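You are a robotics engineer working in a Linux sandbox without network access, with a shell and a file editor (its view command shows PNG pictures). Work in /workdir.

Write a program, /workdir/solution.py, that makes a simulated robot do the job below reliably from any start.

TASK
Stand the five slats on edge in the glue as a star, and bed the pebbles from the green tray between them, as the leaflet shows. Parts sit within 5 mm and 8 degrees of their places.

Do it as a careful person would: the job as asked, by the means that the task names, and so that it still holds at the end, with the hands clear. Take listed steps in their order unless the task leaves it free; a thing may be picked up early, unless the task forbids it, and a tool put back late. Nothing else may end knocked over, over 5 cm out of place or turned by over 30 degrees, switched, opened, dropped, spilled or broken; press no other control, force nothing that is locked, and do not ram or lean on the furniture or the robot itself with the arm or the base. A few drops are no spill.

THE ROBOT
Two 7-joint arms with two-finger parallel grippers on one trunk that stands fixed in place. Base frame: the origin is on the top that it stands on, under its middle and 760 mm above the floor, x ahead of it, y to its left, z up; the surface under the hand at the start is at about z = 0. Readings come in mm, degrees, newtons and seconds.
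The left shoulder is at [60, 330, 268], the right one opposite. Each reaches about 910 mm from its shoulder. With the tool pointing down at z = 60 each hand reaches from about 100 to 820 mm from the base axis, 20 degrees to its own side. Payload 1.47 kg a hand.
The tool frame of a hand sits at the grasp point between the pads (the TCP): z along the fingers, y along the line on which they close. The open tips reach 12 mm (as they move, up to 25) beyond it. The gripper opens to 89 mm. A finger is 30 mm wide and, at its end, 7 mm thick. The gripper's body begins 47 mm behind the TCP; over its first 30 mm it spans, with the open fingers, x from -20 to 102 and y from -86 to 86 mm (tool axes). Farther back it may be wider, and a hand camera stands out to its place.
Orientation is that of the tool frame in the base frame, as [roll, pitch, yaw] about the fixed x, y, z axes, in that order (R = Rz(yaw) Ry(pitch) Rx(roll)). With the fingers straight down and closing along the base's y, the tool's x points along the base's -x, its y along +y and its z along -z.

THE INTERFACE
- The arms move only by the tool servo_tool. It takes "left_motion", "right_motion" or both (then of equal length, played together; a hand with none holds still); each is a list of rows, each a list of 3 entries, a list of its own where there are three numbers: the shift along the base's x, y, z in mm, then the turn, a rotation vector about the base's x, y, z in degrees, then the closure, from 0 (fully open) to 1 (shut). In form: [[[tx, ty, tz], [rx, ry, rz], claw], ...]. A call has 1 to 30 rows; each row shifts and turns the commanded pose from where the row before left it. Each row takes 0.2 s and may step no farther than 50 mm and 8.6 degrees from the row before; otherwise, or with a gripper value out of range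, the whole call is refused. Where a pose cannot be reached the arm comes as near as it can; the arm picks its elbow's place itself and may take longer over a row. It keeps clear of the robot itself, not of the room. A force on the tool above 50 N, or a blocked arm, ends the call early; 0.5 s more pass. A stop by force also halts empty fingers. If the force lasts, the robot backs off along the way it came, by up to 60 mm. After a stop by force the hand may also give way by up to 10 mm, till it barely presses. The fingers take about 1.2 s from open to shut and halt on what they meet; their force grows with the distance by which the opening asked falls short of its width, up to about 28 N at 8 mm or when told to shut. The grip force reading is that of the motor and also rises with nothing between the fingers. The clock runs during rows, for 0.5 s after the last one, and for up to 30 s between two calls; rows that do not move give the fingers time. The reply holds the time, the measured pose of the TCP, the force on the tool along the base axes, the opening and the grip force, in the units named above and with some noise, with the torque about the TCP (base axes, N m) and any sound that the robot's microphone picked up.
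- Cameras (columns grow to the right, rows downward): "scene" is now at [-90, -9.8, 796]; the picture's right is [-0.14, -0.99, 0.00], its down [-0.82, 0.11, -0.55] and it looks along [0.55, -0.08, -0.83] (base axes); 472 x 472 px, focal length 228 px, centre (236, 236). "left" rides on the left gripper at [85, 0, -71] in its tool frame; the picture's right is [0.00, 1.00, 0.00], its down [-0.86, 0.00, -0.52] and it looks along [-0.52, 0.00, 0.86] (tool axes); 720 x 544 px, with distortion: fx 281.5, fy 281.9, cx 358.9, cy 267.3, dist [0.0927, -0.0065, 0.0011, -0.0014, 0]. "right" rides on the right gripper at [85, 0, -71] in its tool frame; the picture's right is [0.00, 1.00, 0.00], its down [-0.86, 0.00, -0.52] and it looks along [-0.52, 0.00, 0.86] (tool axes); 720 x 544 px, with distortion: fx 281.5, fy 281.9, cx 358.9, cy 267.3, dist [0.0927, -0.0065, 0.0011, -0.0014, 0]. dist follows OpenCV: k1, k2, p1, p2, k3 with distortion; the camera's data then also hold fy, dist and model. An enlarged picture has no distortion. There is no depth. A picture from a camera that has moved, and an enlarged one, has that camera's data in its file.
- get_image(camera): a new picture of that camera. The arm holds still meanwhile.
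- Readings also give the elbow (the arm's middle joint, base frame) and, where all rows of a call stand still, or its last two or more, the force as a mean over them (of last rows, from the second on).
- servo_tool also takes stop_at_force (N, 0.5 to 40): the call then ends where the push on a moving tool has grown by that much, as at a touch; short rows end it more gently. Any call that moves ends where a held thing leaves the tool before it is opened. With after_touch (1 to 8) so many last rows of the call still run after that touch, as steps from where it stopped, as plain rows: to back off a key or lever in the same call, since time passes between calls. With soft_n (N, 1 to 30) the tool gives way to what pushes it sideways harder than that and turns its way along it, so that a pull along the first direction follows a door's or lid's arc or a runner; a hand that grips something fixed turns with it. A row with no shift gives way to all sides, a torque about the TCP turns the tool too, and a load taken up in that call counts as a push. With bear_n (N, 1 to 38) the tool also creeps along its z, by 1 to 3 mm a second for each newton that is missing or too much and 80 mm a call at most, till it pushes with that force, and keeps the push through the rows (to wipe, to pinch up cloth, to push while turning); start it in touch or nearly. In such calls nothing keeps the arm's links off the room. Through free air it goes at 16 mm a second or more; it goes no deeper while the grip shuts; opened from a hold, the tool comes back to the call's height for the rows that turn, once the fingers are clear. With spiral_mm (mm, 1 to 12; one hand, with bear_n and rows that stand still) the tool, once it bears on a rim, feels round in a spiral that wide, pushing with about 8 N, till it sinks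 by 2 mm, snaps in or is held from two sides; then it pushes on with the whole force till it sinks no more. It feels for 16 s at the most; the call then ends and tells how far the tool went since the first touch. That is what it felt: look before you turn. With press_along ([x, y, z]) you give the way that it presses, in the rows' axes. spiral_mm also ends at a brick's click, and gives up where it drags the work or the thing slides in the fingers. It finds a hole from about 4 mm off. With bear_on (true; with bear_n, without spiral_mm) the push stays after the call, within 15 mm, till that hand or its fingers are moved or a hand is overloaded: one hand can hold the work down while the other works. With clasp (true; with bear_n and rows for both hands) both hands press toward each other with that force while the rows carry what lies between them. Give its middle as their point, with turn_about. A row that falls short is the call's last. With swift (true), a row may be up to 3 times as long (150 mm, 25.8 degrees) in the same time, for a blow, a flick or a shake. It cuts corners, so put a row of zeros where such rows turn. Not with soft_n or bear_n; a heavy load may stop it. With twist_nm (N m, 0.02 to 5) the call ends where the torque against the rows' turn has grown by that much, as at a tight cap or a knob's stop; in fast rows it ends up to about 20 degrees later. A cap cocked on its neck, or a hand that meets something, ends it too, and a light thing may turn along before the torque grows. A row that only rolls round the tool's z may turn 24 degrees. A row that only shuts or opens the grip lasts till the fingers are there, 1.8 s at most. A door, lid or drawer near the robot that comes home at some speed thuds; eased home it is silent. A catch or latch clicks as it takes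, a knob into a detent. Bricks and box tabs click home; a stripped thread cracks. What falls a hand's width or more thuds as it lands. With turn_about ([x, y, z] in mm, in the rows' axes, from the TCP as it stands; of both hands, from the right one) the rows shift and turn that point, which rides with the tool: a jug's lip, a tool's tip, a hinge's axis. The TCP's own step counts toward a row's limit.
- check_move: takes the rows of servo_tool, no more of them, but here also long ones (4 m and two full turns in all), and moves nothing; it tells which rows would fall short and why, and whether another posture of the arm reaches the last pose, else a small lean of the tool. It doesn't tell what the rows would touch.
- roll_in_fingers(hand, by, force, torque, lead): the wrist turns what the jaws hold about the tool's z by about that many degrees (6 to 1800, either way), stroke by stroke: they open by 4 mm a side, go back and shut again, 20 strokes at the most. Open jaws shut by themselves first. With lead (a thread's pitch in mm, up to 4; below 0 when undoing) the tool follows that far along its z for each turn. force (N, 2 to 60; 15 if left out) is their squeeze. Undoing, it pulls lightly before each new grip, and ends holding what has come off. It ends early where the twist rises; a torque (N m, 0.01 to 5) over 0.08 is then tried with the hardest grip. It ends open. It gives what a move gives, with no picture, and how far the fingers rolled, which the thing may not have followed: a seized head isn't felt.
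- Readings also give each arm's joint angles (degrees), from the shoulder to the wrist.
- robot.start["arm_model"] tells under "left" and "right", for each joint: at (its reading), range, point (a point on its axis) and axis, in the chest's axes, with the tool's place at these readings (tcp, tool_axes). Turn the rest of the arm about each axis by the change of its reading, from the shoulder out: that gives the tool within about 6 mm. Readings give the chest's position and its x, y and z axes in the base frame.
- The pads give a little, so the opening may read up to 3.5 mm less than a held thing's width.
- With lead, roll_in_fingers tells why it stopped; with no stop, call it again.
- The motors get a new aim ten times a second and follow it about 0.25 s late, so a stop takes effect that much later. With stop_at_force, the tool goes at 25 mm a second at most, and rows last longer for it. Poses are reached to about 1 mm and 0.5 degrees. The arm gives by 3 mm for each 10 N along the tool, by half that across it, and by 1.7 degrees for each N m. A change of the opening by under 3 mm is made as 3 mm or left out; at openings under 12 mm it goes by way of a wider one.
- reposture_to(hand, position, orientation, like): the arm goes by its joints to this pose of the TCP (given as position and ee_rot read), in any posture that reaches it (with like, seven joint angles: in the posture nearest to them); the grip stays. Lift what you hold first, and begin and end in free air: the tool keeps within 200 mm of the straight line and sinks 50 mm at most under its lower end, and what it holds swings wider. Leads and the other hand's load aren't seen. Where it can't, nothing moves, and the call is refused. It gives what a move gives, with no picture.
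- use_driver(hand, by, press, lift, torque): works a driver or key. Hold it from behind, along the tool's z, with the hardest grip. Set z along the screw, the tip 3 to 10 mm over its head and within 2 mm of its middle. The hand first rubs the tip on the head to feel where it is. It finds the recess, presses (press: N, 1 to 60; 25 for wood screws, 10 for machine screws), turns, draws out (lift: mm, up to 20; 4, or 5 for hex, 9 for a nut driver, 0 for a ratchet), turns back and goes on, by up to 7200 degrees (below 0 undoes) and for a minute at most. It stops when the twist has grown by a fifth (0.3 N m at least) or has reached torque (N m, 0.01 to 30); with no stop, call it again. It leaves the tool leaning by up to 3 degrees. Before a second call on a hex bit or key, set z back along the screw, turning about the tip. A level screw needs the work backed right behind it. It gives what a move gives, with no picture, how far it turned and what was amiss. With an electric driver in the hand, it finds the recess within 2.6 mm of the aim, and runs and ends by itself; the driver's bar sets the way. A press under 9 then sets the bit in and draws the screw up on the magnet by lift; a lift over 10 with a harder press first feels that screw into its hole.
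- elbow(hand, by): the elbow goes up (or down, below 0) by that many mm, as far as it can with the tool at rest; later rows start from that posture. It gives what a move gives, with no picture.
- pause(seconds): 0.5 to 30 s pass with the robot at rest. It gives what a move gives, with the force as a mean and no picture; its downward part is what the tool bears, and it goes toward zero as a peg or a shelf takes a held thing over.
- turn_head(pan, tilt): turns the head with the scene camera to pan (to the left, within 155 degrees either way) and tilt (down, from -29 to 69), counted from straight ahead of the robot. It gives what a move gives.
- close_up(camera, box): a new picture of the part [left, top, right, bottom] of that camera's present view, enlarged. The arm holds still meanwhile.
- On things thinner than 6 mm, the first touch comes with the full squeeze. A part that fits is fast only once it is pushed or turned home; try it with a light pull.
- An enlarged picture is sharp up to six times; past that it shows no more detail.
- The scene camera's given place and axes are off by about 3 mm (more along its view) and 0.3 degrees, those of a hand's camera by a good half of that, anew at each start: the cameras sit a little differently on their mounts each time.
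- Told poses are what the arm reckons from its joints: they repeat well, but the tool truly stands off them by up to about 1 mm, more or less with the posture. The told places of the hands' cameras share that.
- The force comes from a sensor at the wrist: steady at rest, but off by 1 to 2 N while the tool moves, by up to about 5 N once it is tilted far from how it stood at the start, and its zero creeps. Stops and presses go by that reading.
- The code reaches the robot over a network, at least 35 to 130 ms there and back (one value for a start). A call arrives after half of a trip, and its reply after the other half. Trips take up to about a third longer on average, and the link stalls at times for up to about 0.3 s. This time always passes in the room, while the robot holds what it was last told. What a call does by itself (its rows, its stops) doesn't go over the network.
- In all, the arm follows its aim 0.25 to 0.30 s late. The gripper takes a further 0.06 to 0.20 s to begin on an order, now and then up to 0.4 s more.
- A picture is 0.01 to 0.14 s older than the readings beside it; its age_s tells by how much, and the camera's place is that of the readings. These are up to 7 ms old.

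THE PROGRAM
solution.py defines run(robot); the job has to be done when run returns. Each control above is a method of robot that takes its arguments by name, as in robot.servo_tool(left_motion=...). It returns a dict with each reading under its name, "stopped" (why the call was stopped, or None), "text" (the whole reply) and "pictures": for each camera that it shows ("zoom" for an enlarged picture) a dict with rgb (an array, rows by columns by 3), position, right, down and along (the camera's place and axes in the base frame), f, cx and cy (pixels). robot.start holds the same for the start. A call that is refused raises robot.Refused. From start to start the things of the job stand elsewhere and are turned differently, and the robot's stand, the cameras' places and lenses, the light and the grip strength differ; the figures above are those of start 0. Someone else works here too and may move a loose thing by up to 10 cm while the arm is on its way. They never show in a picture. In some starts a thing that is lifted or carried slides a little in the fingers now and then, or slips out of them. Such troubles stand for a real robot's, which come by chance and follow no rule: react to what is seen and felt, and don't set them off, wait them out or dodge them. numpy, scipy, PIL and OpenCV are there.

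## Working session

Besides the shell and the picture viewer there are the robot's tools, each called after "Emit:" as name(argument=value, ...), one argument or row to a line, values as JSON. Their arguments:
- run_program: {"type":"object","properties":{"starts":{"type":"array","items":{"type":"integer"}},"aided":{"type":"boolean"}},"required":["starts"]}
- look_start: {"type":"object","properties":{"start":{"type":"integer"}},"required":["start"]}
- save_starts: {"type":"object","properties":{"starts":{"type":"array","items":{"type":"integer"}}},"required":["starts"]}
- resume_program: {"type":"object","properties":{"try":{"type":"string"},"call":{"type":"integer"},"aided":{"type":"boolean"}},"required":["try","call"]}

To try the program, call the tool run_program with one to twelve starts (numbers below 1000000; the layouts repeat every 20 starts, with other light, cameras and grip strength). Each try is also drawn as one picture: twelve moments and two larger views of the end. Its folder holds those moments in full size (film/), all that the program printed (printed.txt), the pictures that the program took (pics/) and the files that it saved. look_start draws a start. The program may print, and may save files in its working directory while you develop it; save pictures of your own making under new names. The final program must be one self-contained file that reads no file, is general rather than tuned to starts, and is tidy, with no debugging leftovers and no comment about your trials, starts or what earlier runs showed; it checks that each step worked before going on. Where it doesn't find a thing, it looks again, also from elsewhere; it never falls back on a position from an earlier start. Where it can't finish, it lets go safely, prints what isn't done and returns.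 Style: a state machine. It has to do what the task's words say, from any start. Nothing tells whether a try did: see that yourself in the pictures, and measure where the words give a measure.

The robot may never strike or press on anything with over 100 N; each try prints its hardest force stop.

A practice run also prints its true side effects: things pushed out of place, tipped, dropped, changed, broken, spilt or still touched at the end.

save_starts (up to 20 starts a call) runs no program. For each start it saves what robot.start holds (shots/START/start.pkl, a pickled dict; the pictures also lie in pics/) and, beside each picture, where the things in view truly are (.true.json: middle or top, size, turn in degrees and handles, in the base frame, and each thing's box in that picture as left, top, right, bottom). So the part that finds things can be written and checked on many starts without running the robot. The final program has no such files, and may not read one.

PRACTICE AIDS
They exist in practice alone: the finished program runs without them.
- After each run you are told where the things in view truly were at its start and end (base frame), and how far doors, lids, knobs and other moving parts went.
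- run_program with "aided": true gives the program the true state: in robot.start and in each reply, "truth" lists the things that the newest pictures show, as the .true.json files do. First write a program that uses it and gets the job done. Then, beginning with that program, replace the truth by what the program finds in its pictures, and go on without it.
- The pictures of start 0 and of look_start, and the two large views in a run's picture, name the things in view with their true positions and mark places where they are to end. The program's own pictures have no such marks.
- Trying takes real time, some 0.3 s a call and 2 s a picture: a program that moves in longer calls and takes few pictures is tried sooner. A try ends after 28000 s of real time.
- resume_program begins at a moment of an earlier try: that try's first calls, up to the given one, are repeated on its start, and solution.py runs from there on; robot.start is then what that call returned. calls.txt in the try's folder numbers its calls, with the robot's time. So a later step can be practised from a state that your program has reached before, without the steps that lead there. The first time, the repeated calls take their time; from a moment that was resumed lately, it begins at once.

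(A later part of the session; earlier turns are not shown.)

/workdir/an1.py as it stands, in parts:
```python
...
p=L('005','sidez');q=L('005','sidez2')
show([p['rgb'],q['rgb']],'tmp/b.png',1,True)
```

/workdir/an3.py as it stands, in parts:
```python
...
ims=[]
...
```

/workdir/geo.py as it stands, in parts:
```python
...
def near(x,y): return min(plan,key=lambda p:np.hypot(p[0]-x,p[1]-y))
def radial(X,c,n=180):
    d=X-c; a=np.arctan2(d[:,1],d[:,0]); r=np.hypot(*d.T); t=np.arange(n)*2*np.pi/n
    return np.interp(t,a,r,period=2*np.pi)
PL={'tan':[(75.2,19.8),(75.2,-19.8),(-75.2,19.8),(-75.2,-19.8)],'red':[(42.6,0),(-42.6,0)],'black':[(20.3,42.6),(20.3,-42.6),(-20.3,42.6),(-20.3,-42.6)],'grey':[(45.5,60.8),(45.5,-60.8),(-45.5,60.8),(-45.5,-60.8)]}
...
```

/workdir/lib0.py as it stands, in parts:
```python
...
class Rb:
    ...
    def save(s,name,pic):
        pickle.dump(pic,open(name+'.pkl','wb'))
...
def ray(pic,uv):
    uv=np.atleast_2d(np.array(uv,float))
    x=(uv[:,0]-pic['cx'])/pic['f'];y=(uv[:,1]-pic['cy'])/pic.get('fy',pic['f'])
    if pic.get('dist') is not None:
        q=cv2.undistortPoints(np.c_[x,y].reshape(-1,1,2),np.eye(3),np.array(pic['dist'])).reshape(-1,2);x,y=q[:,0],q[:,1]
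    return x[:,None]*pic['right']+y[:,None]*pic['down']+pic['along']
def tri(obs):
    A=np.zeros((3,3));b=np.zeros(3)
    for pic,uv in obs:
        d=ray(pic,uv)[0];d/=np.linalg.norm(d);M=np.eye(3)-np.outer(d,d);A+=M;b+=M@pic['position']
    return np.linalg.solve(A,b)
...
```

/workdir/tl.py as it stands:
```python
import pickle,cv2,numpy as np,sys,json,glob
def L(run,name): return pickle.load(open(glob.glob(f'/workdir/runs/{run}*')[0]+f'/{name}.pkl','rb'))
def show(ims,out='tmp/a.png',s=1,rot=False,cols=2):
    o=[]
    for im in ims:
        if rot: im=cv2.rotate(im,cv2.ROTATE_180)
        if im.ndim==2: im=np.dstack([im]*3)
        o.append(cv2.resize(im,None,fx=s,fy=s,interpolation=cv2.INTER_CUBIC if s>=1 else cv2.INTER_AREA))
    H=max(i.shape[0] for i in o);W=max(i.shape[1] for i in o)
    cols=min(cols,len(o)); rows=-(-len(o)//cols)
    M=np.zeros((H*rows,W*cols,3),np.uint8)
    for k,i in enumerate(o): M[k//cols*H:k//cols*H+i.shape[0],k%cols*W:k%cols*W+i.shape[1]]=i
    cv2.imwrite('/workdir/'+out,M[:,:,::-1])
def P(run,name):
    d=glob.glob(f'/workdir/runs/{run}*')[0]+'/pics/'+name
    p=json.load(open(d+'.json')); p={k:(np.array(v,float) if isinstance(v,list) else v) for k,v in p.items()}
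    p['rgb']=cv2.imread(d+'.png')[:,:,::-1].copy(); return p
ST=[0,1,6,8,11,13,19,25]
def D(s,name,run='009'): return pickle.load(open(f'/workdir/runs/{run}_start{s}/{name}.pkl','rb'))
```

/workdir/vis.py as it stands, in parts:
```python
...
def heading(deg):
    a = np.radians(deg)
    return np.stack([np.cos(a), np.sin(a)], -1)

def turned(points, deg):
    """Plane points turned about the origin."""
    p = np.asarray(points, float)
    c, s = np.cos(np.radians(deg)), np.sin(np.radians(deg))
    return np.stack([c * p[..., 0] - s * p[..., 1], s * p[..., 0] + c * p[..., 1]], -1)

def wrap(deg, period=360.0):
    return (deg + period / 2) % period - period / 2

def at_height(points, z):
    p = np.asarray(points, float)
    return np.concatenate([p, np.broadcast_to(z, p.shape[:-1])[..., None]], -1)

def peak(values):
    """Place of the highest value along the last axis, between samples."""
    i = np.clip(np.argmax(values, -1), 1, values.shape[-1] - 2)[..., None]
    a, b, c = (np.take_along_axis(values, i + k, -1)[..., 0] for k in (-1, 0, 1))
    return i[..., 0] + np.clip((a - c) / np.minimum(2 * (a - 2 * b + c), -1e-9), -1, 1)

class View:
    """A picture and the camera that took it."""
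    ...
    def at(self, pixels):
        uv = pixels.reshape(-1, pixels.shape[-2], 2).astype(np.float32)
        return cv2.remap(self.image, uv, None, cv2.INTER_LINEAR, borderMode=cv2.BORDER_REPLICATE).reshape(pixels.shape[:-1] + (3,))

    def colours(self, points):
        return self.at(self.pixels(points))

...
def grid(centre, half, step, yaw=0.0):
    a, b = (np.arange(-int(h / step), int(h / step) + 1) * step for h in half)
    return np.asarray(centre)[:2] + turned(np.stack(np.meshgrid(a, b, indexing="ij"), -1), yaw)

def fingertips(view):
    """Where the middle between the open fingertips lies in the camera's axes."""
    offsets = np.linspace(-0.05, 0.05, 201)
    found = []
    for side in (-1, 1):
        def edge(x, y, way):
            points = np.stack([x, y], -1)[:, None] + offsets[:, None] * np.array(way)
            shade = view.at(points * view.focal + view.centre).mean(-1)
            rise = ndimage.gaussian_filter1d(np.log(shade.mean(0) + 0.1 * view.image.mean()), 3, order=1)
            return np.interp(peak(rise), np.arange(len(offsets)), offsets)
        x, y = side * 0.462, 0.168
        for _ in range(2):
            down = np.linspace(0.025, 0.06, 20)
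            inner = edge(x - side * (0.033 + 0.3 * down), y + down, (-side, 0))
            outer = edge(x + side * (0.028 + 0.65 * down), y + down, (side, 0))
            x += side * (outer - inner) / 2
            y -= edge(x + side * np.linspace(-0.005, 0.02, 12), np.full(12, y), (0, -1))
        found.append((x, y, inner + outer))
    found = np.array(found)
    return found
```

View /workdir/tmp/a.png

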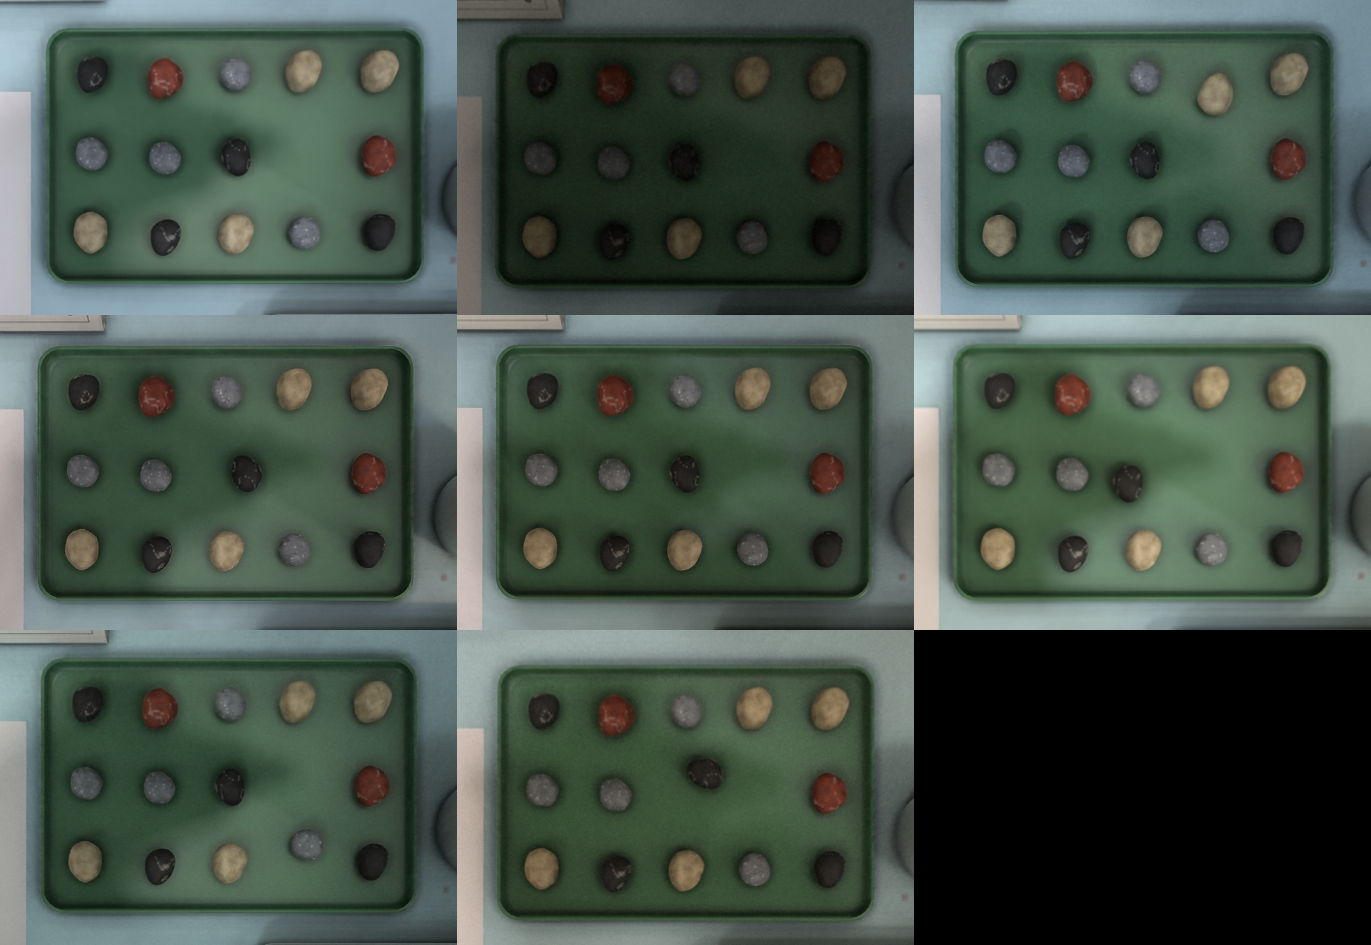

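```bash
cd /workdir; cat > an7.py <<'E'
from tl import *
from vis import *
import geo
SH={0:0,1:0,6:100,8:-50,11:50,13:0,19:0,25:0}
KIND={(28,24):'red',(28,23):'tan',(26,20):'black',(22,21):'grey'}
np.set_printoptions(suppress=True,linewidth=200)
N=180; TH=np.arange(N)*2.
def white(s,n='r_board'):
    v=View(D(s,n)); return np.median(v.colours(at_height(grid([358,-46+SH[s]],(60,50),2),8)).reshape(-1,3),0)
def trace(v,c,z):
    r=np.arange(6,19,.1); c=np.array(c[:2],float)
    for it in range(3):
        col=v.colours(at_height(c+heading(TH)[:,None]*r[:,None],z))
        g=(col[...,1]-(col[...,0]+col[...,2])/2)/(col.mean(-1)+.05)
        g=ndimage.gaussian_filter(g,(1,2),order=(0,1),mode=('wrap','nearest'))
        rr=6+.1*peak(g)
        w=np.ones(N)
        B=np.c_[np.ones(N),*[f(np.radians(TH)*k) for k in range(1,9) for f in(np.cos,np.sin)]]
        for _ in range(6):
            a=np.linalg.lstsq(B*w[:,None],rr*w,rcond=None)[0]; e=rr-B@a; w=1/np.sqrt(1+(e/.15)**2)
        c=c+a[1:3]
    return c,B@a,np.median(abs(e))
if __name__=='__main__':
  out=[]
  for s in (6,8,11,19,25,1):
    w=white(s); T=[t for t in D(s,'r_low2')['truth'] if 'oval' in t['name']]
    for k,t in enumerate(T):
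        v=View(D(s,f'r_peb{k}'),white=w); kind=KIND[tuple(int(x) for x in t['size'][:2])]
        c,r,e=trace(v,t['centre'],t['centre'][2])
        best=[]
        for pl in geo.PL[kind][:2]:
            P=geo.near(*pl); q=geo.radial(P[3],np.array(P[:2]),N)
            cc=np.array([np.std(r-np.roll(q,i)) for i in range(N)]); i=cc.argmin()
            best.append((round(float(wrap(t['yaw']-2*i))),round(cc[i],2),round(float(np.mean(q)-np.mean(r)),2)))
        out.append((s,k,kind,t,c,r))
        if s in(6,25): print(s,k,kind,t['yaw'],t['tilt'],(c-t['centre'][:2]).round(1),'res %.2f'%e,best,(2*abs(np.fft.rfft(r))[:7]/N).round(2))
  pickle.dump(out,open('tmp/outl.pkl','wb'))
E
python an7.py
```

```text
6 0 red -5.0 0 [-0.4  0.7] res 0.03 [(-3, np.float64(0.11), 0.3), (-3, np.float64(0.11), 0.28)] [26.08  0.01  1.07  0.67  0.18  0.27  0.05]
6 1 red 4.0 0 [-0.7  0.3] res 0.03 [(-4, np.float64(0.11), 0.28), (-4, np.float64(0.11), 0.26)] [26.11  0.01  1.08  0.67  0.17  0.27  0.06]
6 2 tan -11.0 0 [-0.1 -0.7] res 0.02 [(-109, np.float64(0.12), 0.19), (-69, np.float64(0.13), 0.17)] [26.36  0.01  1.3   0.42  0.06  0.05  0.12]
6 3 tan -10.0 0 [-0.1 -0.5] res 0.02 [(-108, np.float64(0.12), 0.26), (-68, np.float64(0.13), 0.23)] [26.22  0.01  1.3   0.42  0.07  0.04  0.12]
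6 4 tan 163.0 0 [-1.   0.7] res 0.02 [(-109, np.float64(0.11), 0.21), (-69, np.float64(0.12), 0.19)] [26.32  0.02  1.28  0.44  0.08  0.04  0.12]
6 5 tan 4.0 0 [0.2 0. ] res 0.02 [(-108, np.float64(0.12), 0.26), (-68, np.float64(0.14), 0.23)] [26.22  0.    1.3   0.41  0.07  0.04  0.12]
6 6 black -23.0 0 [ 0.2 -0.5] res 0.01 [(-99, np.float64(0.2), 0.19), (-73, np.float64(0.24), 0.11)] [23.23  0.01  1.37  0.53  0.22  0.04  0.03]
6 7 black -20.0 0 [-0.2 -0.2] res 0.02 [(-100, np.float64(0.2), 0.23), (-72, np.float64(0.25), 0.15)] [23.15  0.01  1.37  0.52  0.21  0.05  0.03]
6 8 black -15.0 0 [ 0.1 -0.2] res 0.02 [(-101, np.float64(0.19), 0.16), (-73, np.float64(0.24), 0.09)] [23.28  0.    1.37  0.52  0.22  0.05  0.04]
6 9 black 12.0 0 [-0.4 -0.1] res 0.02 [(-100, np.float64(0.2), 0.2), (-74, np.float64(0.25), 0.13)] [23.2   0.01  1.35  0.53  0.22  0.03  0.04]
6 10 grey 16.0 0 [-0.4  0.2] res 0.01 [(-146, np.float64(0.11), 0.26), (-38, np.float64(0.12), 0.26)] [22.22  0.    0.41  0.25  0.03  0.08  0.08]
25 0 red -5.0 0 [-3.3  1.8] res 0.02 [(-3, np.float64(0.12), 0.34), (-3, np.float64(0.12), 0.32)] [25.99  0.02  1.06  0.66  0.18  0.26  0.05]
25 1 red 4.0 0 [-3.2  2. ] res 0.02 [(-4, np.float64(0.12), 0.33), (-4, np.float64(0.12), 0.3)] [26.02  0.03  1.07  0.67  0.18  0.26  0.06]
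25 2 tan -11.0 0 [-2.7  0.3] res 0.02 [(-109, np.float64(0.12), 0.28), (-69, np.float64(0.13), 0.26)] [26.17  0.02  1.29  0.42  0.08  0.04  0.12]
25 3 tan -10.0 0 [-2.4  0.6] res 0.03 [(-108, np.float64(0.12), 0.29), (-68, np.float64(0.13), 0.27)] [26.16  0.03  1.28  0.41  0.08  0.05  0.12]
25 4 tan -10.0 0 [-2.5  1.4] res 0.02 [(-108, np.float64(0.12), 0.29), (-68, np.float64(0.14), 0.27)] [26.15  0.02  1.29  0.41  0.07  0.05  0.12]
25 5 tan 4.0 0 [-2.3  0.7] res 0.03 [(-108, np.float64(0.12), 0.32), (-70, np.float64(0.15), 0.29)] [26.1   0.01  1.28  0.42  0.08  0.05  0.12]
25 6 black -23.0 0 [-2.4  0.5] res 0.02 [(-101, np.float64(0.22), 0.28), (-73, np.float64(0.27), 0.2)] [23.05  0.03  1.34  0.51  0.23  0.03  0.04]
25 7 black -20.0 0 [-3.   0.6] res 0.02 [(-100, np.float64(0.21), 0.31), (-72, np.float64(0.28), 0.24)] [22.98  0.06  1.35  0.52  0.21  0.06  0.04]
25 8 black -15.0 0 [-2.4  1. ] res 0.02 [(-101, np.float64(0.2), 0.21), (-73, np.float64(0.25), 0.14)] [23.18  0.03  1.36  0.52  0.22  0.05  0.05]
25 9 black -119.0 0 [-3.4  0.9] res 0.02 [(-101, np.float64(0.2), 0.25), (-73, np.float64(0.23), 0.18)] [23.1   0.05  1.39  0.51  0.2   0.02  0.06]
25 10 grey 16.0 0 [-3.   0.9] res 0.01 [(-146, np.float64(0.1), 0.3), (-38, np.float64(0.12), 0.3)] [22.13  0.01  0.39  0.24  0.02  0.08  0.08]
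```

```bash
cd /workdir; python - <<'E'
import re
s=open('vis.py').read()
i=s.index('def fingertips')
s=s[:i]+'''def fingertips(view):
    """The middle between the open fingertips, in the camera's axes."""
    offsets = np.linspace(-0.05, 0.05, 201)

    def edge(x, y, way):
        points = np.stack([x, y], -1)[:, None] + offsets[:, None] * np.array(way)
        shade = view.at(points * view.focal + view.centre).mean((0, 2))
        rise = ndimage.gaussian_filter1d(shade, 3, order=1)
        return np.interp(peak(rise), np.arange(len(offsets)), offsets)

    tips = []
    for side in (-1, 1):
        x, y = side * 0.425, 0.168
        down = np.linspace(0.025, 0.08, 24)
        for _ in range(3):
            x -= side * edge(x - side * 0.3 * down, y + down, (-side, 0))
            y -= edge(x + side * np.linspace(0.028, 0.05, 12), np.full(12, y), (0, -1))
        tips.append((x, y))
    tips = np.array(tips)
    return np.append(tips.mean(0), 1.0) * 92.0 / (tips[1, 0] - tips[0, 0]), tips
'''
open('vis.py','w').write(s)
E
cat > an8.py <<'E'
from an7 import *
from lib0 import Rot
cal={}
for s in ST:
    for h in 'lr':
        P,t=fingertips(View(D(s,h+'_fing'))); cal[s,h]=P; print(s,h,P.round(2),t.round(3).tolist())
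A=np.array(list(cal.values())); print(A.mean(0),A.std(0)); NOM=A.mean(0)*[0,1,1]
def bias(s,h):
    d=glob.glob(f'runs/009_start{s}/pics/*_{h}.json')
    return None
for s in (1,6,8,11,19,25):
    w=white(s); T=[t for t in D(s,'r_low2')['truth'] if 'oval' in t['name']]
    E=[];Bs=[]
    for k,t in enumerate(T):
        p=D(s,f'r_peb{k}'); v=View(p,white=w)
        c,r,e=trace(v,t['centre'],t['centre'][2])
        shift=-(cal[s,'r']-NOM)@v.axes
        b=v.position-[*t['centre'][:2],190]; Bs.append(b)
        E.append(np.r_[c-t['centre'][:2],shift[:2]])
    E=np.array(E); b=np.mean(Bs,0); e=E.mean(0)
    print(s,'given',e[:2].round(2),'sd',E[:,:2].std(0).round(2),'bias',b.round(2),'tcp+nominal',(e[:2]-b[:2]).round(2),'given+fingers',(e[:2]+e[2:]).round(2),'tcp+fingers',(e[:2]-b[:2]+e[2:]).round(2))
E
python an8.py
```

```text
0 l [ -1.25  18.14 111.42] [[-0.424, 0.164], [0.402, 0.161]]
0 r [ -1.72  18.57 108.88] [[-0.438, 0.172], [0.407, 0.169]]
1 l [  0.03  17.39 106.62] [[-0.431, 0.164], [0.432, 0.163]]
1 r [  1.09  18.5  110.32] [[-0.407, 0.167], [0.427, 0.168]]
6 l [ -1.3   18.22 110.44] [[-0.428, 0.166], [0.405, 0.164]]
6 r [  0.19  19.56 108.62] [[-0.422, 0.181], [0.425, 0.179]]
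8 l [ -0.05  18.06 112.57] [[-0.409, 0.16], [0.408, 0.161]]
8 r [  0.52  18.34 110.34] [[-0.412, 0.166], [0.422, 0.166]]
11 l [  0.81  18.78 108.43] [[-0.417, 0.173], [0.432, 0.174]]
11 r [  0.5   17.33 109.59] [[-0.415, 0.158], [0.424, 0.158]]
13 l [ -0.52  20.07 106.33] [[-0.437, 0.189], [0.428, 0.189]]
13 r [  0.53  19.22 108.32] [[-0.42, 0.177], [0.43, 0.177]]
19 l [  0.5   18.81 109.77] [[-0.414, 0.172], [0.424, 0.17]]
19 r [ -0.42  17.58 110.12] [[-0.422, 0.159], [0.414, 0.161]]
25 l [ -0.12  18.4  107.67] [[-0.428, 0.172], [0.426, 0.17]]
25 r [  1.43  18.38 108.97] [[-0.409, 0.169], [0.435, 0.168]]
[  0.01317954  18.46070415 109.27552307] [0.8524393  0.71307783 1.59432919]
1 given [-1.41  1.22] sd [0.33 0.44] bias [-1.82  0.39 -0.25] tcp+nominal [0.4  0.83] given+fingers [-1.57  0.14] tcp+fingers [ 0.24 -0.25]
6 given [-0.27 -0.02] sd [0.36 0.44] bias [-2.14  0.49  0.23] tcp+nominal [ 1.87 -0.51] given+fingers [-1.29 -0.22] tcp+fingers [ 0.85 -0.71]
8 given [-0.12  2.49] sd [0.39 0.5 ] bias [-0.21  2.09 -0.34] tcp+nominal [0.09 0.39] given+fingers [-0.11  1.97] tcp+fingers [ 0.1  -0.12]
11 given [0.   1.36] sd [0.46 0.43] bias [-0.26  1.28 -0.45] tcp+nominal [0.27 0.08] given+fingers [1.09 0.86] tcp+fingers [ 1.35 -0.42]
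19 given [ 1.72 -0.71] sd [0.33 0.44] bias [55.75 -0.36 67.25] tcp+nominal [-54.02  -0.34] given+fingers [ 2.67 -0.29] tcp+fingers [-53.07   0.07]
25 given [-2.78  0.97] sd [0.38 0.5 ] bias [-1.88 -0.53 -0.64] tcp+nominal [-0.9  1.5] given+fingers [-2.67 -0.46] tcp+fingers [-0.78  0.07]
```

```bash
cd /workdir; cat > an9.py <<'E'
from an7 import *
NOM=np.array([0,18.46,109.28])
def calview(s,h,n):
    P,_=fingertips(View(D(s,h+'_fing'))); p=D(s,n); v=View(p,white=white(s,h+'_board'))
    v.position=v.position-(P-NOM)@v.axes; return v
if __name__=='__main__':
  import matplotlib; matplotlib.use('Agg'); import matplotlib.pyplot as plt
  fig,ax=plt.subplots(2,2,figsize=(16,10)); ims=[]
  for s in ST:
    for h in 'lr':
        v=calview(s,h,h+'_board'); c=np.array([358,-46+SH[s]],float); yaw=2.
        off=np.arange(-7,7.01,.1)
        for it in range(3):
            R=[];prof=[]
            for n,(hw,hl) in zip((0,90,180,270),((95,75),(75,95))*2):
                t=np.linspace(-hl+8,hl-8,60)
                P=c+turned(np.stack(np.broadcast_arrays(hw+off[None],t[:,None]),-1),yaw+n)
                col=v.colours(at_height(P,8)).mean(-1)
                g=-ndimage.gaussian_filter(col,(1,3),order=(0,1))
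                e=off[0]+.1*peak(g); m=np.median(e); ok=abs(e-m)<1.5; k=np.polyfit(t[ok],e[ok],1); R.append((k[1],k[0])); prof.append(col.mean(0))
            R=np.array(R); c+=turned([(R[0,0]-R[2,0])/2,(R[1,0]-R[3,0])/2],yaw); yaw-=np.degrees(R[:,1].mean())
        print(s,h,(c-[0,SH[s]]).round(2),round(yaw,2),'size',(190+R[0,0]+R[2,0]).round(2),(150+R[1,0]+R[3,0]).round(2),np.degrees(R[:,1]).round(2))
        for a,p in zip(ax.ravel(),prof): a.plot(off,p)
        ims.append(v.colours(at_height(grid(c,(102,82),.2,yaw),8)))
  fig.savefig('tmp/a.png'); m=np.mean(ims,0)[::-1,::-1]; np.save('tmp/board_mean.npy',m); show([np.clip((m-.55)*400,0,255).astype(np.uint8)],'tmp/b.png')
E
python an9.py; python -c "
from tl import *
a=np.load('tmp/plan.npy'); print(a.shape,a.dtype); show([a.astype(np.uint8)],'tmp/c.png',s=.8)"; cat an3.py | head -60
```

```text
(1260, 1020, 3) float32
from tl import *; from lib0 import *
names=['z_start']+[f'z_{dx}_{h}' for dx in [17.5,14,0] for h in [19,16,13,10,7,3]]
ims=[]
for n in names:
    o=ortho(L('007',n),(356,-112),29.5,60,40,.2); cv2.putText(o,n,(5,20),0,.6,(255,0,0),2); ims.append(o)
    red=(o[...,0].astype(int)-o[...,1]>25)&(o[...,1]<70); red[:30]=0
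    c=np.where(red.sum(0)>10)[0]
    print(n,-112+30-c.max()*.2 if len(c) else None)
show(ims[1:],cols=6,s=.7)Traceback (most recent call last):
  File "/workdir/an9.py", line 7, in <module>
    import matplotlib; matplotlib.use('Agg'); import matplotlib.pyplot as plt
    ^^^^^^^^^^^^^^^^^
ModuleNotFoundError: No module named 'matplotlib'
```

View /workdir/tmp/b.png

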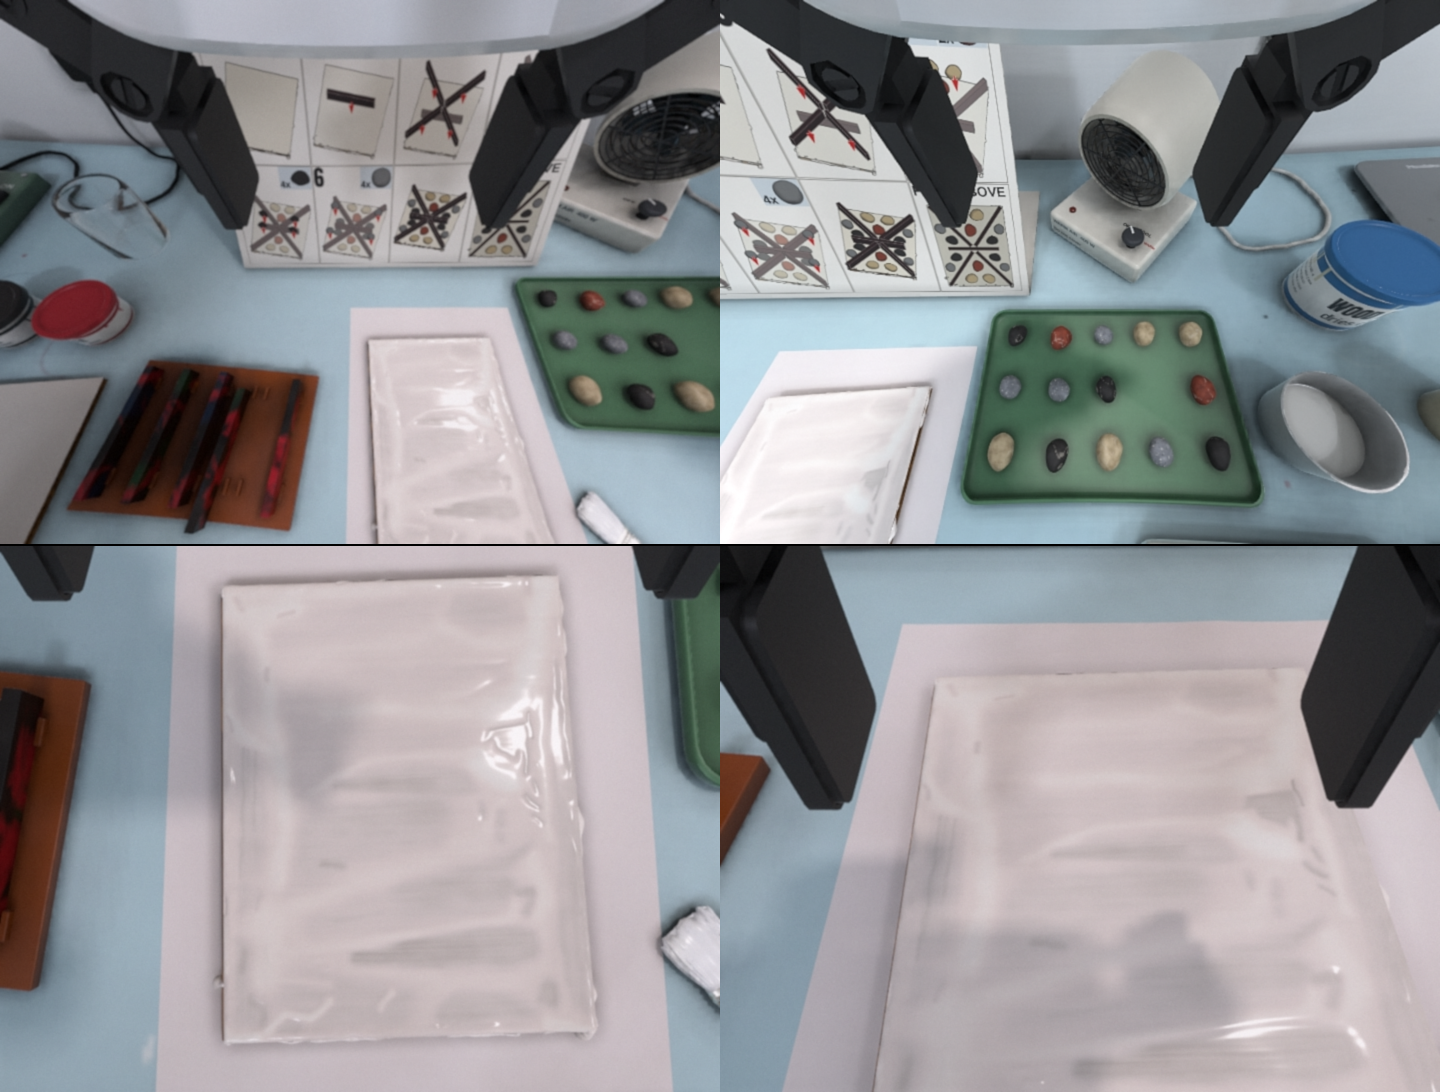

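View /workdir/tmp/c.png

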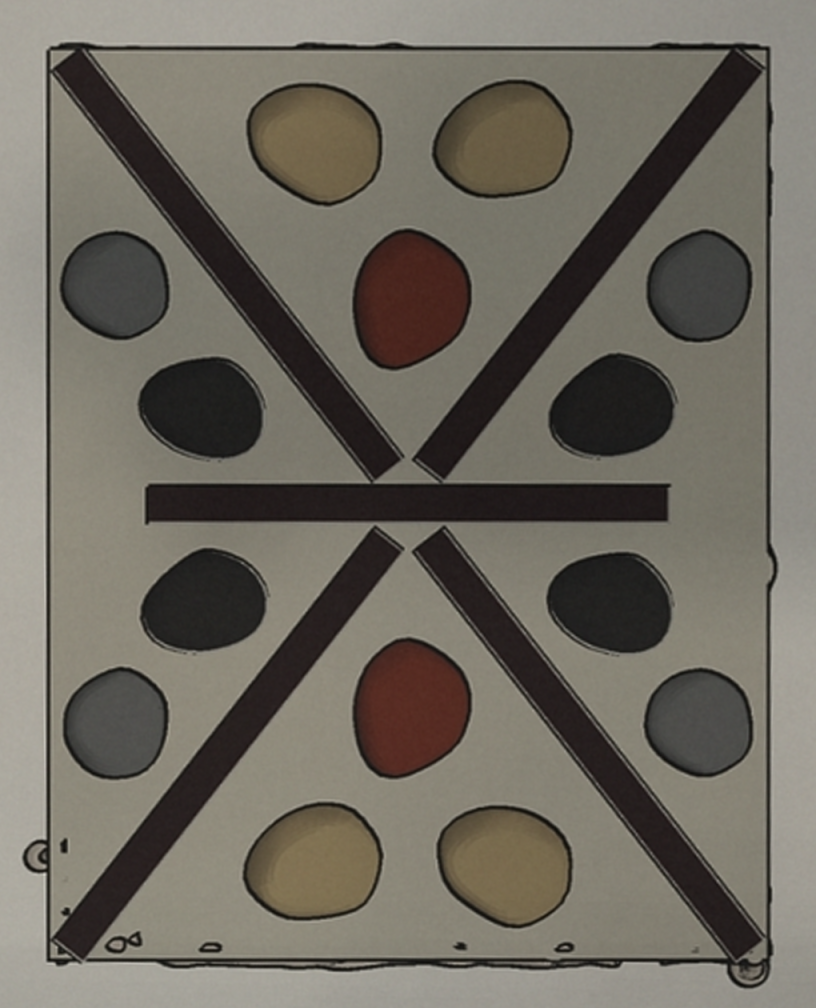

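```bash
cd /workdir; sed -i '/matplotlib/d; s/fig,ax=plt.subplots(2,2,figsize=(16,10)); //; /a.plot/d; s/fig.savefig(.tmp\/a.png.); //' an9.py; python an9.py
```

```text
0 l [356.56 -45.81] 1.82 size 191.91 149.91 [-0.05  0.09 -0.   -0.04]
0 r [358.16 -48.37] 1.67 size 191.99 150.04 [-0.04 -0.01 -0.04  0.1 ]
1 l [355.67 -46.63] 1.46 size 191.42 149.41 [-0.11 -0.04  0.21 -0.04]
1 r [354.6  -45.59] 1.41 size 191.82 149.66 [ 0.01 -0.    0.08 -0.02]
6 l [356.57 -46.9 ] 1.64 size 191.94 149.79 [-0.09  0.01 -0.03  0.11]
6 r [354.96 -47.13] 1.68 size 191.66 149.71 [-0.12 -0.04 -0.01  0.17]
8 l [356.25 -46.46] 1.54 size 191.91 149.97 [-0.04 -0.08 -0.01  0.13]
8 r [356.14 -44.2 ] 1.6 size 191.68 149.83 [-0.05 -0.03 -0.04  0.11]
11 l [357.18 -45.31] 1.39 size 191.49 149.6 [ 0.05 -0.12 -0.13  0.19]
11 r [357.94 -44.58] 1.51 size 191.53 149.62 [-0.04 -0.06 -0.1   0.19]
13 l [356.28 -44.99] 1.6 size 191.76 149.98 [-0.06  0.01 -0.09  0.12]
13 r [357.   -46.54] 1.6 size 191.44 149.66 [ 0.   -0.04 -0.08  0.14]
19 l [357.43 -45.28] 1.73 size 191.9 149.77 [-0.01  0.   -0.02  0.06]
19 r [358.66 -45.91] 1.55 size 191.71 149.72 [-0.    0.01 -0.07  0.06]
25 l [356.55 -47.26] 1.63 size 191.69 149.55 [-0.09 -0.04  0.15 -0.04]
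25 r [353.09 -47.8 ] 1.56 size 191.54 149.44 [-0.08 -0.04  0.2  -0.05]
```

View /workdir/tmp/b.png

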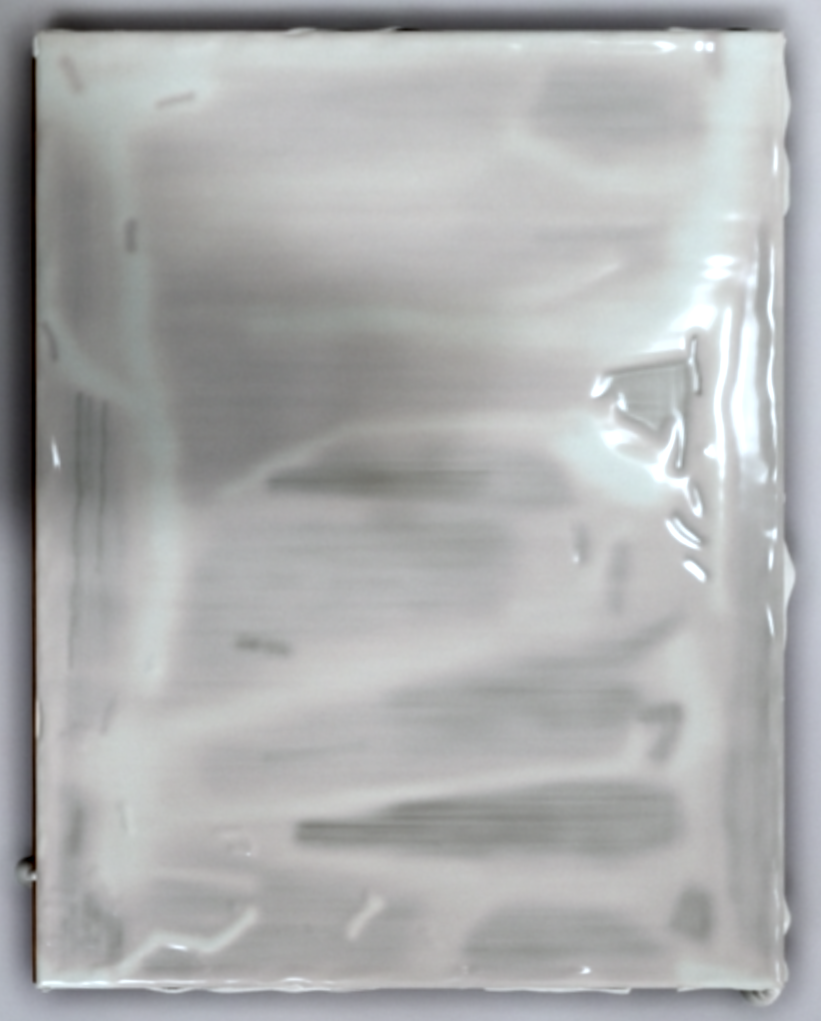

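```bash
cd /workdir; cat > an10.py <<'E'
from an7 import *
out=pickle.load(open('tmp/outl.pkl','rb'))
YAW={'red':lambda sx,sy:0,'tan':lambda sx,sy:-90-sx*sy*20,'black':lambda sx,sy:-90-sx*sy*14.5,'grey':lambda sx,sy:-90-sx*sy*54.5}
K=np.arange(10); SHAPE={}
for kind in YAW:
    F=[];O=[]
    for s,k,kd,t,c,r in out:
        if kd!=kind or s==19: continue
        f=np.fft.rfft(r)[:10]/N*2*np.exp(1j*K*np.radians(t['yaw'])); f[0]/=2; F.append(f)
        m=np.mean([c2-t2['centre'][:2] for s2,_,_,t2,c2,_ in out if s2==s],0)
        O.append(turned(c-t['centre'][:2]-m,-t['yaw']))
    f=np.mean(F,0); print(kind,len(F),'sd',np.std(F,0).round(3),'truth offset',np.mean(O,0).round(2))
    off=[];cs=[]
    for pl in geo.PL[kind]:
        P=geo.near(*pl); c=np.array(P[:2])
        for _ in range(3):
            q=np.fft.rfft(geo.radial(P[3],c,N))/N*2; c=c+[q[1].real,-q[1].imag]
        y=YAW[kind](np.sign(pl[0]),np.sign(pl[1])); off.append(turned(c-pl,-y)); cs.append(c)
    print('   plan centres',np.round(cs,2).tolist(),'offsets',np.round(off,2).tolist()); o=np.mean(off,0)
    SHAPE[kind]=f; print('   ',np.round(f.real,2).tolist(),np.round(-f.imag,2).tolist(),'off',o.round(2))
    r=np.real(np.exp(1j*np.radians(TH)[:,None]*K)@f)
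    # rms against itself turned and mirrored
    def rms(a,b):
        d=np.fft.rfft(a-b); d[:2]=0; return np.sqrt(np.mean(np.fft.irfft(d)**2))
    e=np.array([rms(r,np.roll(r,i)) for i in range(N)]); m=np.array([rms(r[::-1],np.roll(r,i)) for i in range(N)])
    print('    8deg %.3f  other minimum %.3f at %d  mirrored %.3f'%(e[4],e[20:-20].min(),2*(20+e[20:-20].argmin()),m.min()))
for P in geo.plan:
    if len(P[3])>0 and np.ptp(P[3],axis=0).max()>60: print(np.round(P[:3],2))
E
python an10.py
```

```text
red 10 sd [0.065 0.008 0.023 0.016 0.011 0.01  0.006 0.006 0.005 0.   ] truth offset [-0.5   0.76]
   plan centres [[42.51, -0.5], [-42.65, -0.51]] offsets [[-0.09, -0.5], [-0.05, -0.51]]
    [12.96, -0.01, 0.95, 0.0, 0.06, 0.15, 0.03, 0.05, 0.01, 0.0] [-0.0, 0.01, -0.48, 0.67, -0.16, 0.22, -0.05, 0.02, 0.01, -0.0] off [-0.07 -0.51]
    8deg 0.325  other minimum 1.008 at 162  mirrored 0.504
tan 20 sd [0.064 0.015 0.019 0.016 0.012 0.01  0.006 0.008 0.007 0.   ] truth offset [ 0.33 -0.27]
   plan centres [[75.29, 19.06], [75.57, -20.24], [-74.94, 19.26], [-75.22, -20.53]] offsets [[0.67, 0.34], [0.54, 0.2], [0.6, 0.06], [0.69, 0.23]]
    [13.05, -0.01, 1.25, -0.42, 0.03, -0.01, 0.06, -0.02, 0.02, 0.0] [-0.0, 0.01, -0.26, -0.04, 0.06, 0.04, -0.1, -0.03, -0.05, -0.0] off [0.62 0.21]
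    8deg 0.295  other minimum 0.596 at 180  mirrored 0.257
black 20 sd [0.066 0.026 0.039 0.014 0.015 0.014 0.011 0.011 0.006 0.   ] truth offset [ 0.21 -0.14]
   plan centres [[19.84, 42.46], [19.98, -42.89], [-20.62, 42.17], [-20.72, -42.55]] offsets [[0.24, -0.41], [0.2, -0.39], [0.34, -0.42], [0.06, -0.42]]
    [11.52, -0.01, 1.35, -0.36, 0.2, -0.03, -0.01, -0.03, -0.0, -0.0] [-0.0, 0.0, 0.03, -0.37, -0.09, -0.01, 0.04, -0.02, -0.01, -0.0] off [ 0.21 -0.41]
    8deg 0.320  other minimum 0.734 at 180  mirrored 0.488
grey 5 sd [0.051 0.004 0.009 0.006 0.007 0.004 0.004 0.004 0.004 0.   ] truth offset [-0.13  0.05]
   plan centres [[45.46, 60.8], [45.11, -60.95], [-46.0, 60.66], [-45.67, -60.85]] offsets [[0.03, -0.03], [-0.23, -0.35], [-0.33, -0.4], [0.17, -0.06]]
    [11.03, -0.0, 0.29, 0.24, 0.02, -0.08, -0.08, -0.03, -0.02, -0.0] [-0.0, 0.0, 0.27, 0.01, 0.02, 0.01, 0.03, -0.05, 0.01, -0.0] off [-0.09 -0.21]
    8deg 0.130  other minimum 0.369 at 180  mirrored 0.156
[-50.1  -37.7   37.98]
[-50.24  37.59 -38.01]
[ 25.24 -18.94 -47.1 ]
[49.83 37.44 37.98]
```

```bash
cd /workdir; python - <<'E'
from tl import *
ims=[D(25,n)['rgb'] for n in('r_survey','r_low','l_survey','l_low')]
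show(ims,cols=2)
for n in('r_survey','r_low','l_survey','l_low'): print(D(25,n)['position'])
E
```

```text
[ 393.1 -305.2  330.6]
[ 393.5 -386.5  220.2]
[335.1  39.7 350.8]
[ 374.9 -108.8  170.2]
```

View /workdir/tmp/a.png

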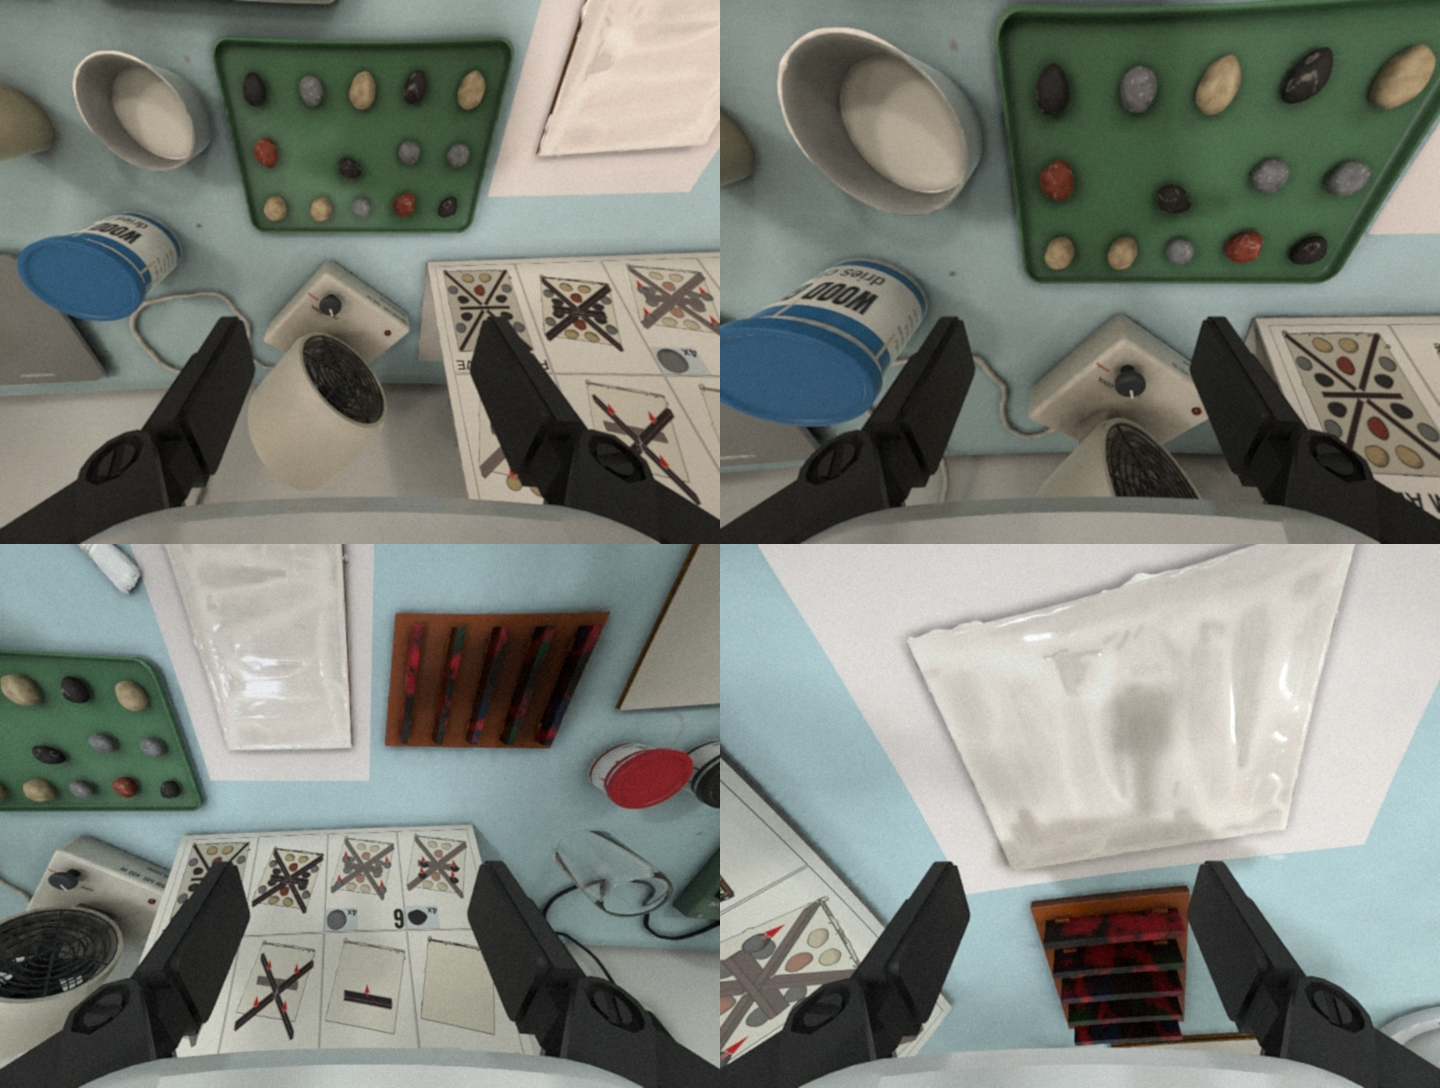

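```bash
cd /workdir; python - <<'E'
from tl import *; from lib0 import *
a,b,c=D(25,'r_survey'),D(25,'r_low'),D(25,'l_survey')
def circ(p,uv,z):
    d=ray(p,uv); P=p['position']+d*((z-p['position'][2])/d[:,2])[:,None]
    s=np.linalg.lstsq(np.c_[2*P[:,:2],np.ones(len(P))],(P[:,:2]**2).sum(1),rcond=None)[0]; return s[:2],np.sqrt(s[2]+s[:2]@s[:2])
def fit(name,A,B):
    z=min(range(20,160),key=lambda z:np.linalg.norm(circ(a,A,z)[0]-circ(b,B,z)[0])); print(name,z,circ(a,A,z),circ(b,B,z))
fit('cup',[(74,78),(110,51),(165,78),(195,140),(165,169),(100,135)],[(60,75),(110,28),(200,75),(252,165),(210,213),(100,160)])
fit('can',[(19,260),(55,235),(120,255),(147,292),(110,318),(50,300)],[(20,335),(80,332),(140,350),(162,385),(110,423),(30,410)])
print('knob',tri([(a,(331,303)),(b,(409,382)),(c,(65,335))]))
print('base corner',tri([(a,(330,262)),(b,(400,314))]))
print('grille low',tri([(a,(322,336)),(b,(398,422))]))
print('grille mid',tri([(a,(342,380)),(c,(35,408))]))
print('grille top',tri([(a,(368,424)),(c,(10,462))]))
print('leaflet corner',tri([(a,(428,262)),(b,(536,317))]))
print('red pot',circ(c,[(607,232),(640,207),(690,222),(660,258),(625,258)],50))
E
```

```text
cup 75 (array([ 412.82102616, -472.65094212]), np.float64(37.762332844876354)) (array([ 413.13468093, -472.95102797]), np.float64(35.346080077643265))
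can 95 (array([ 549.09610302, -558.91103011]), np.float64(47.09755785254302)) (array([ 550.96621543, -554.79507379]), np.float64(44.408151593257635))
knob [ 612.31900302 -340.50690493   55.49118669]
base corner [ 583.49577803 -344.12660279   -1.13288228]
grille low [ 651.20805117 -350.87288648   67.78473578]
grille mid [ 650.62140452 -323.10790476  132.58054545]
grille top [ 652.10210304 -296.66936092  181.53648654]
leaflet corner [ 581.3762667  -213.06259845    3.20955511]
red pot (array([473.95093166, 352.46210911]), np.float64(37.3067992927325))
```

```bash
cd /workdir; grep -n "side" runs/005_start2/solution.py runs/005_start2/printed.txt | cut -c1-260; python - <<'E'
from tl import *
show([L('005_start2',n)['rgb'] for n in('side','sidez','sidez2','fing70')],cols=2)
E
```

```text
runs/005_start2/solution.py:86:    p=b.img('right','side')
runs/005_start2/solution.py:87:    b.zoom('right',boxof(p,[[270,60,260],[390,60,165]]),'sidez')
runs/005_start2/solution.py:89:    b.zoom('right',boxof(p,[[270,60,260],[390,60,165]]),'sidez2')
runs/005_start2/printed.txt:62:sidez 5.51 times; it has an f, cx and cy of its own
runs/005_start2/printed.txt:64:sidez2 5.51 times; it has an f, cx and cy of its own
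```

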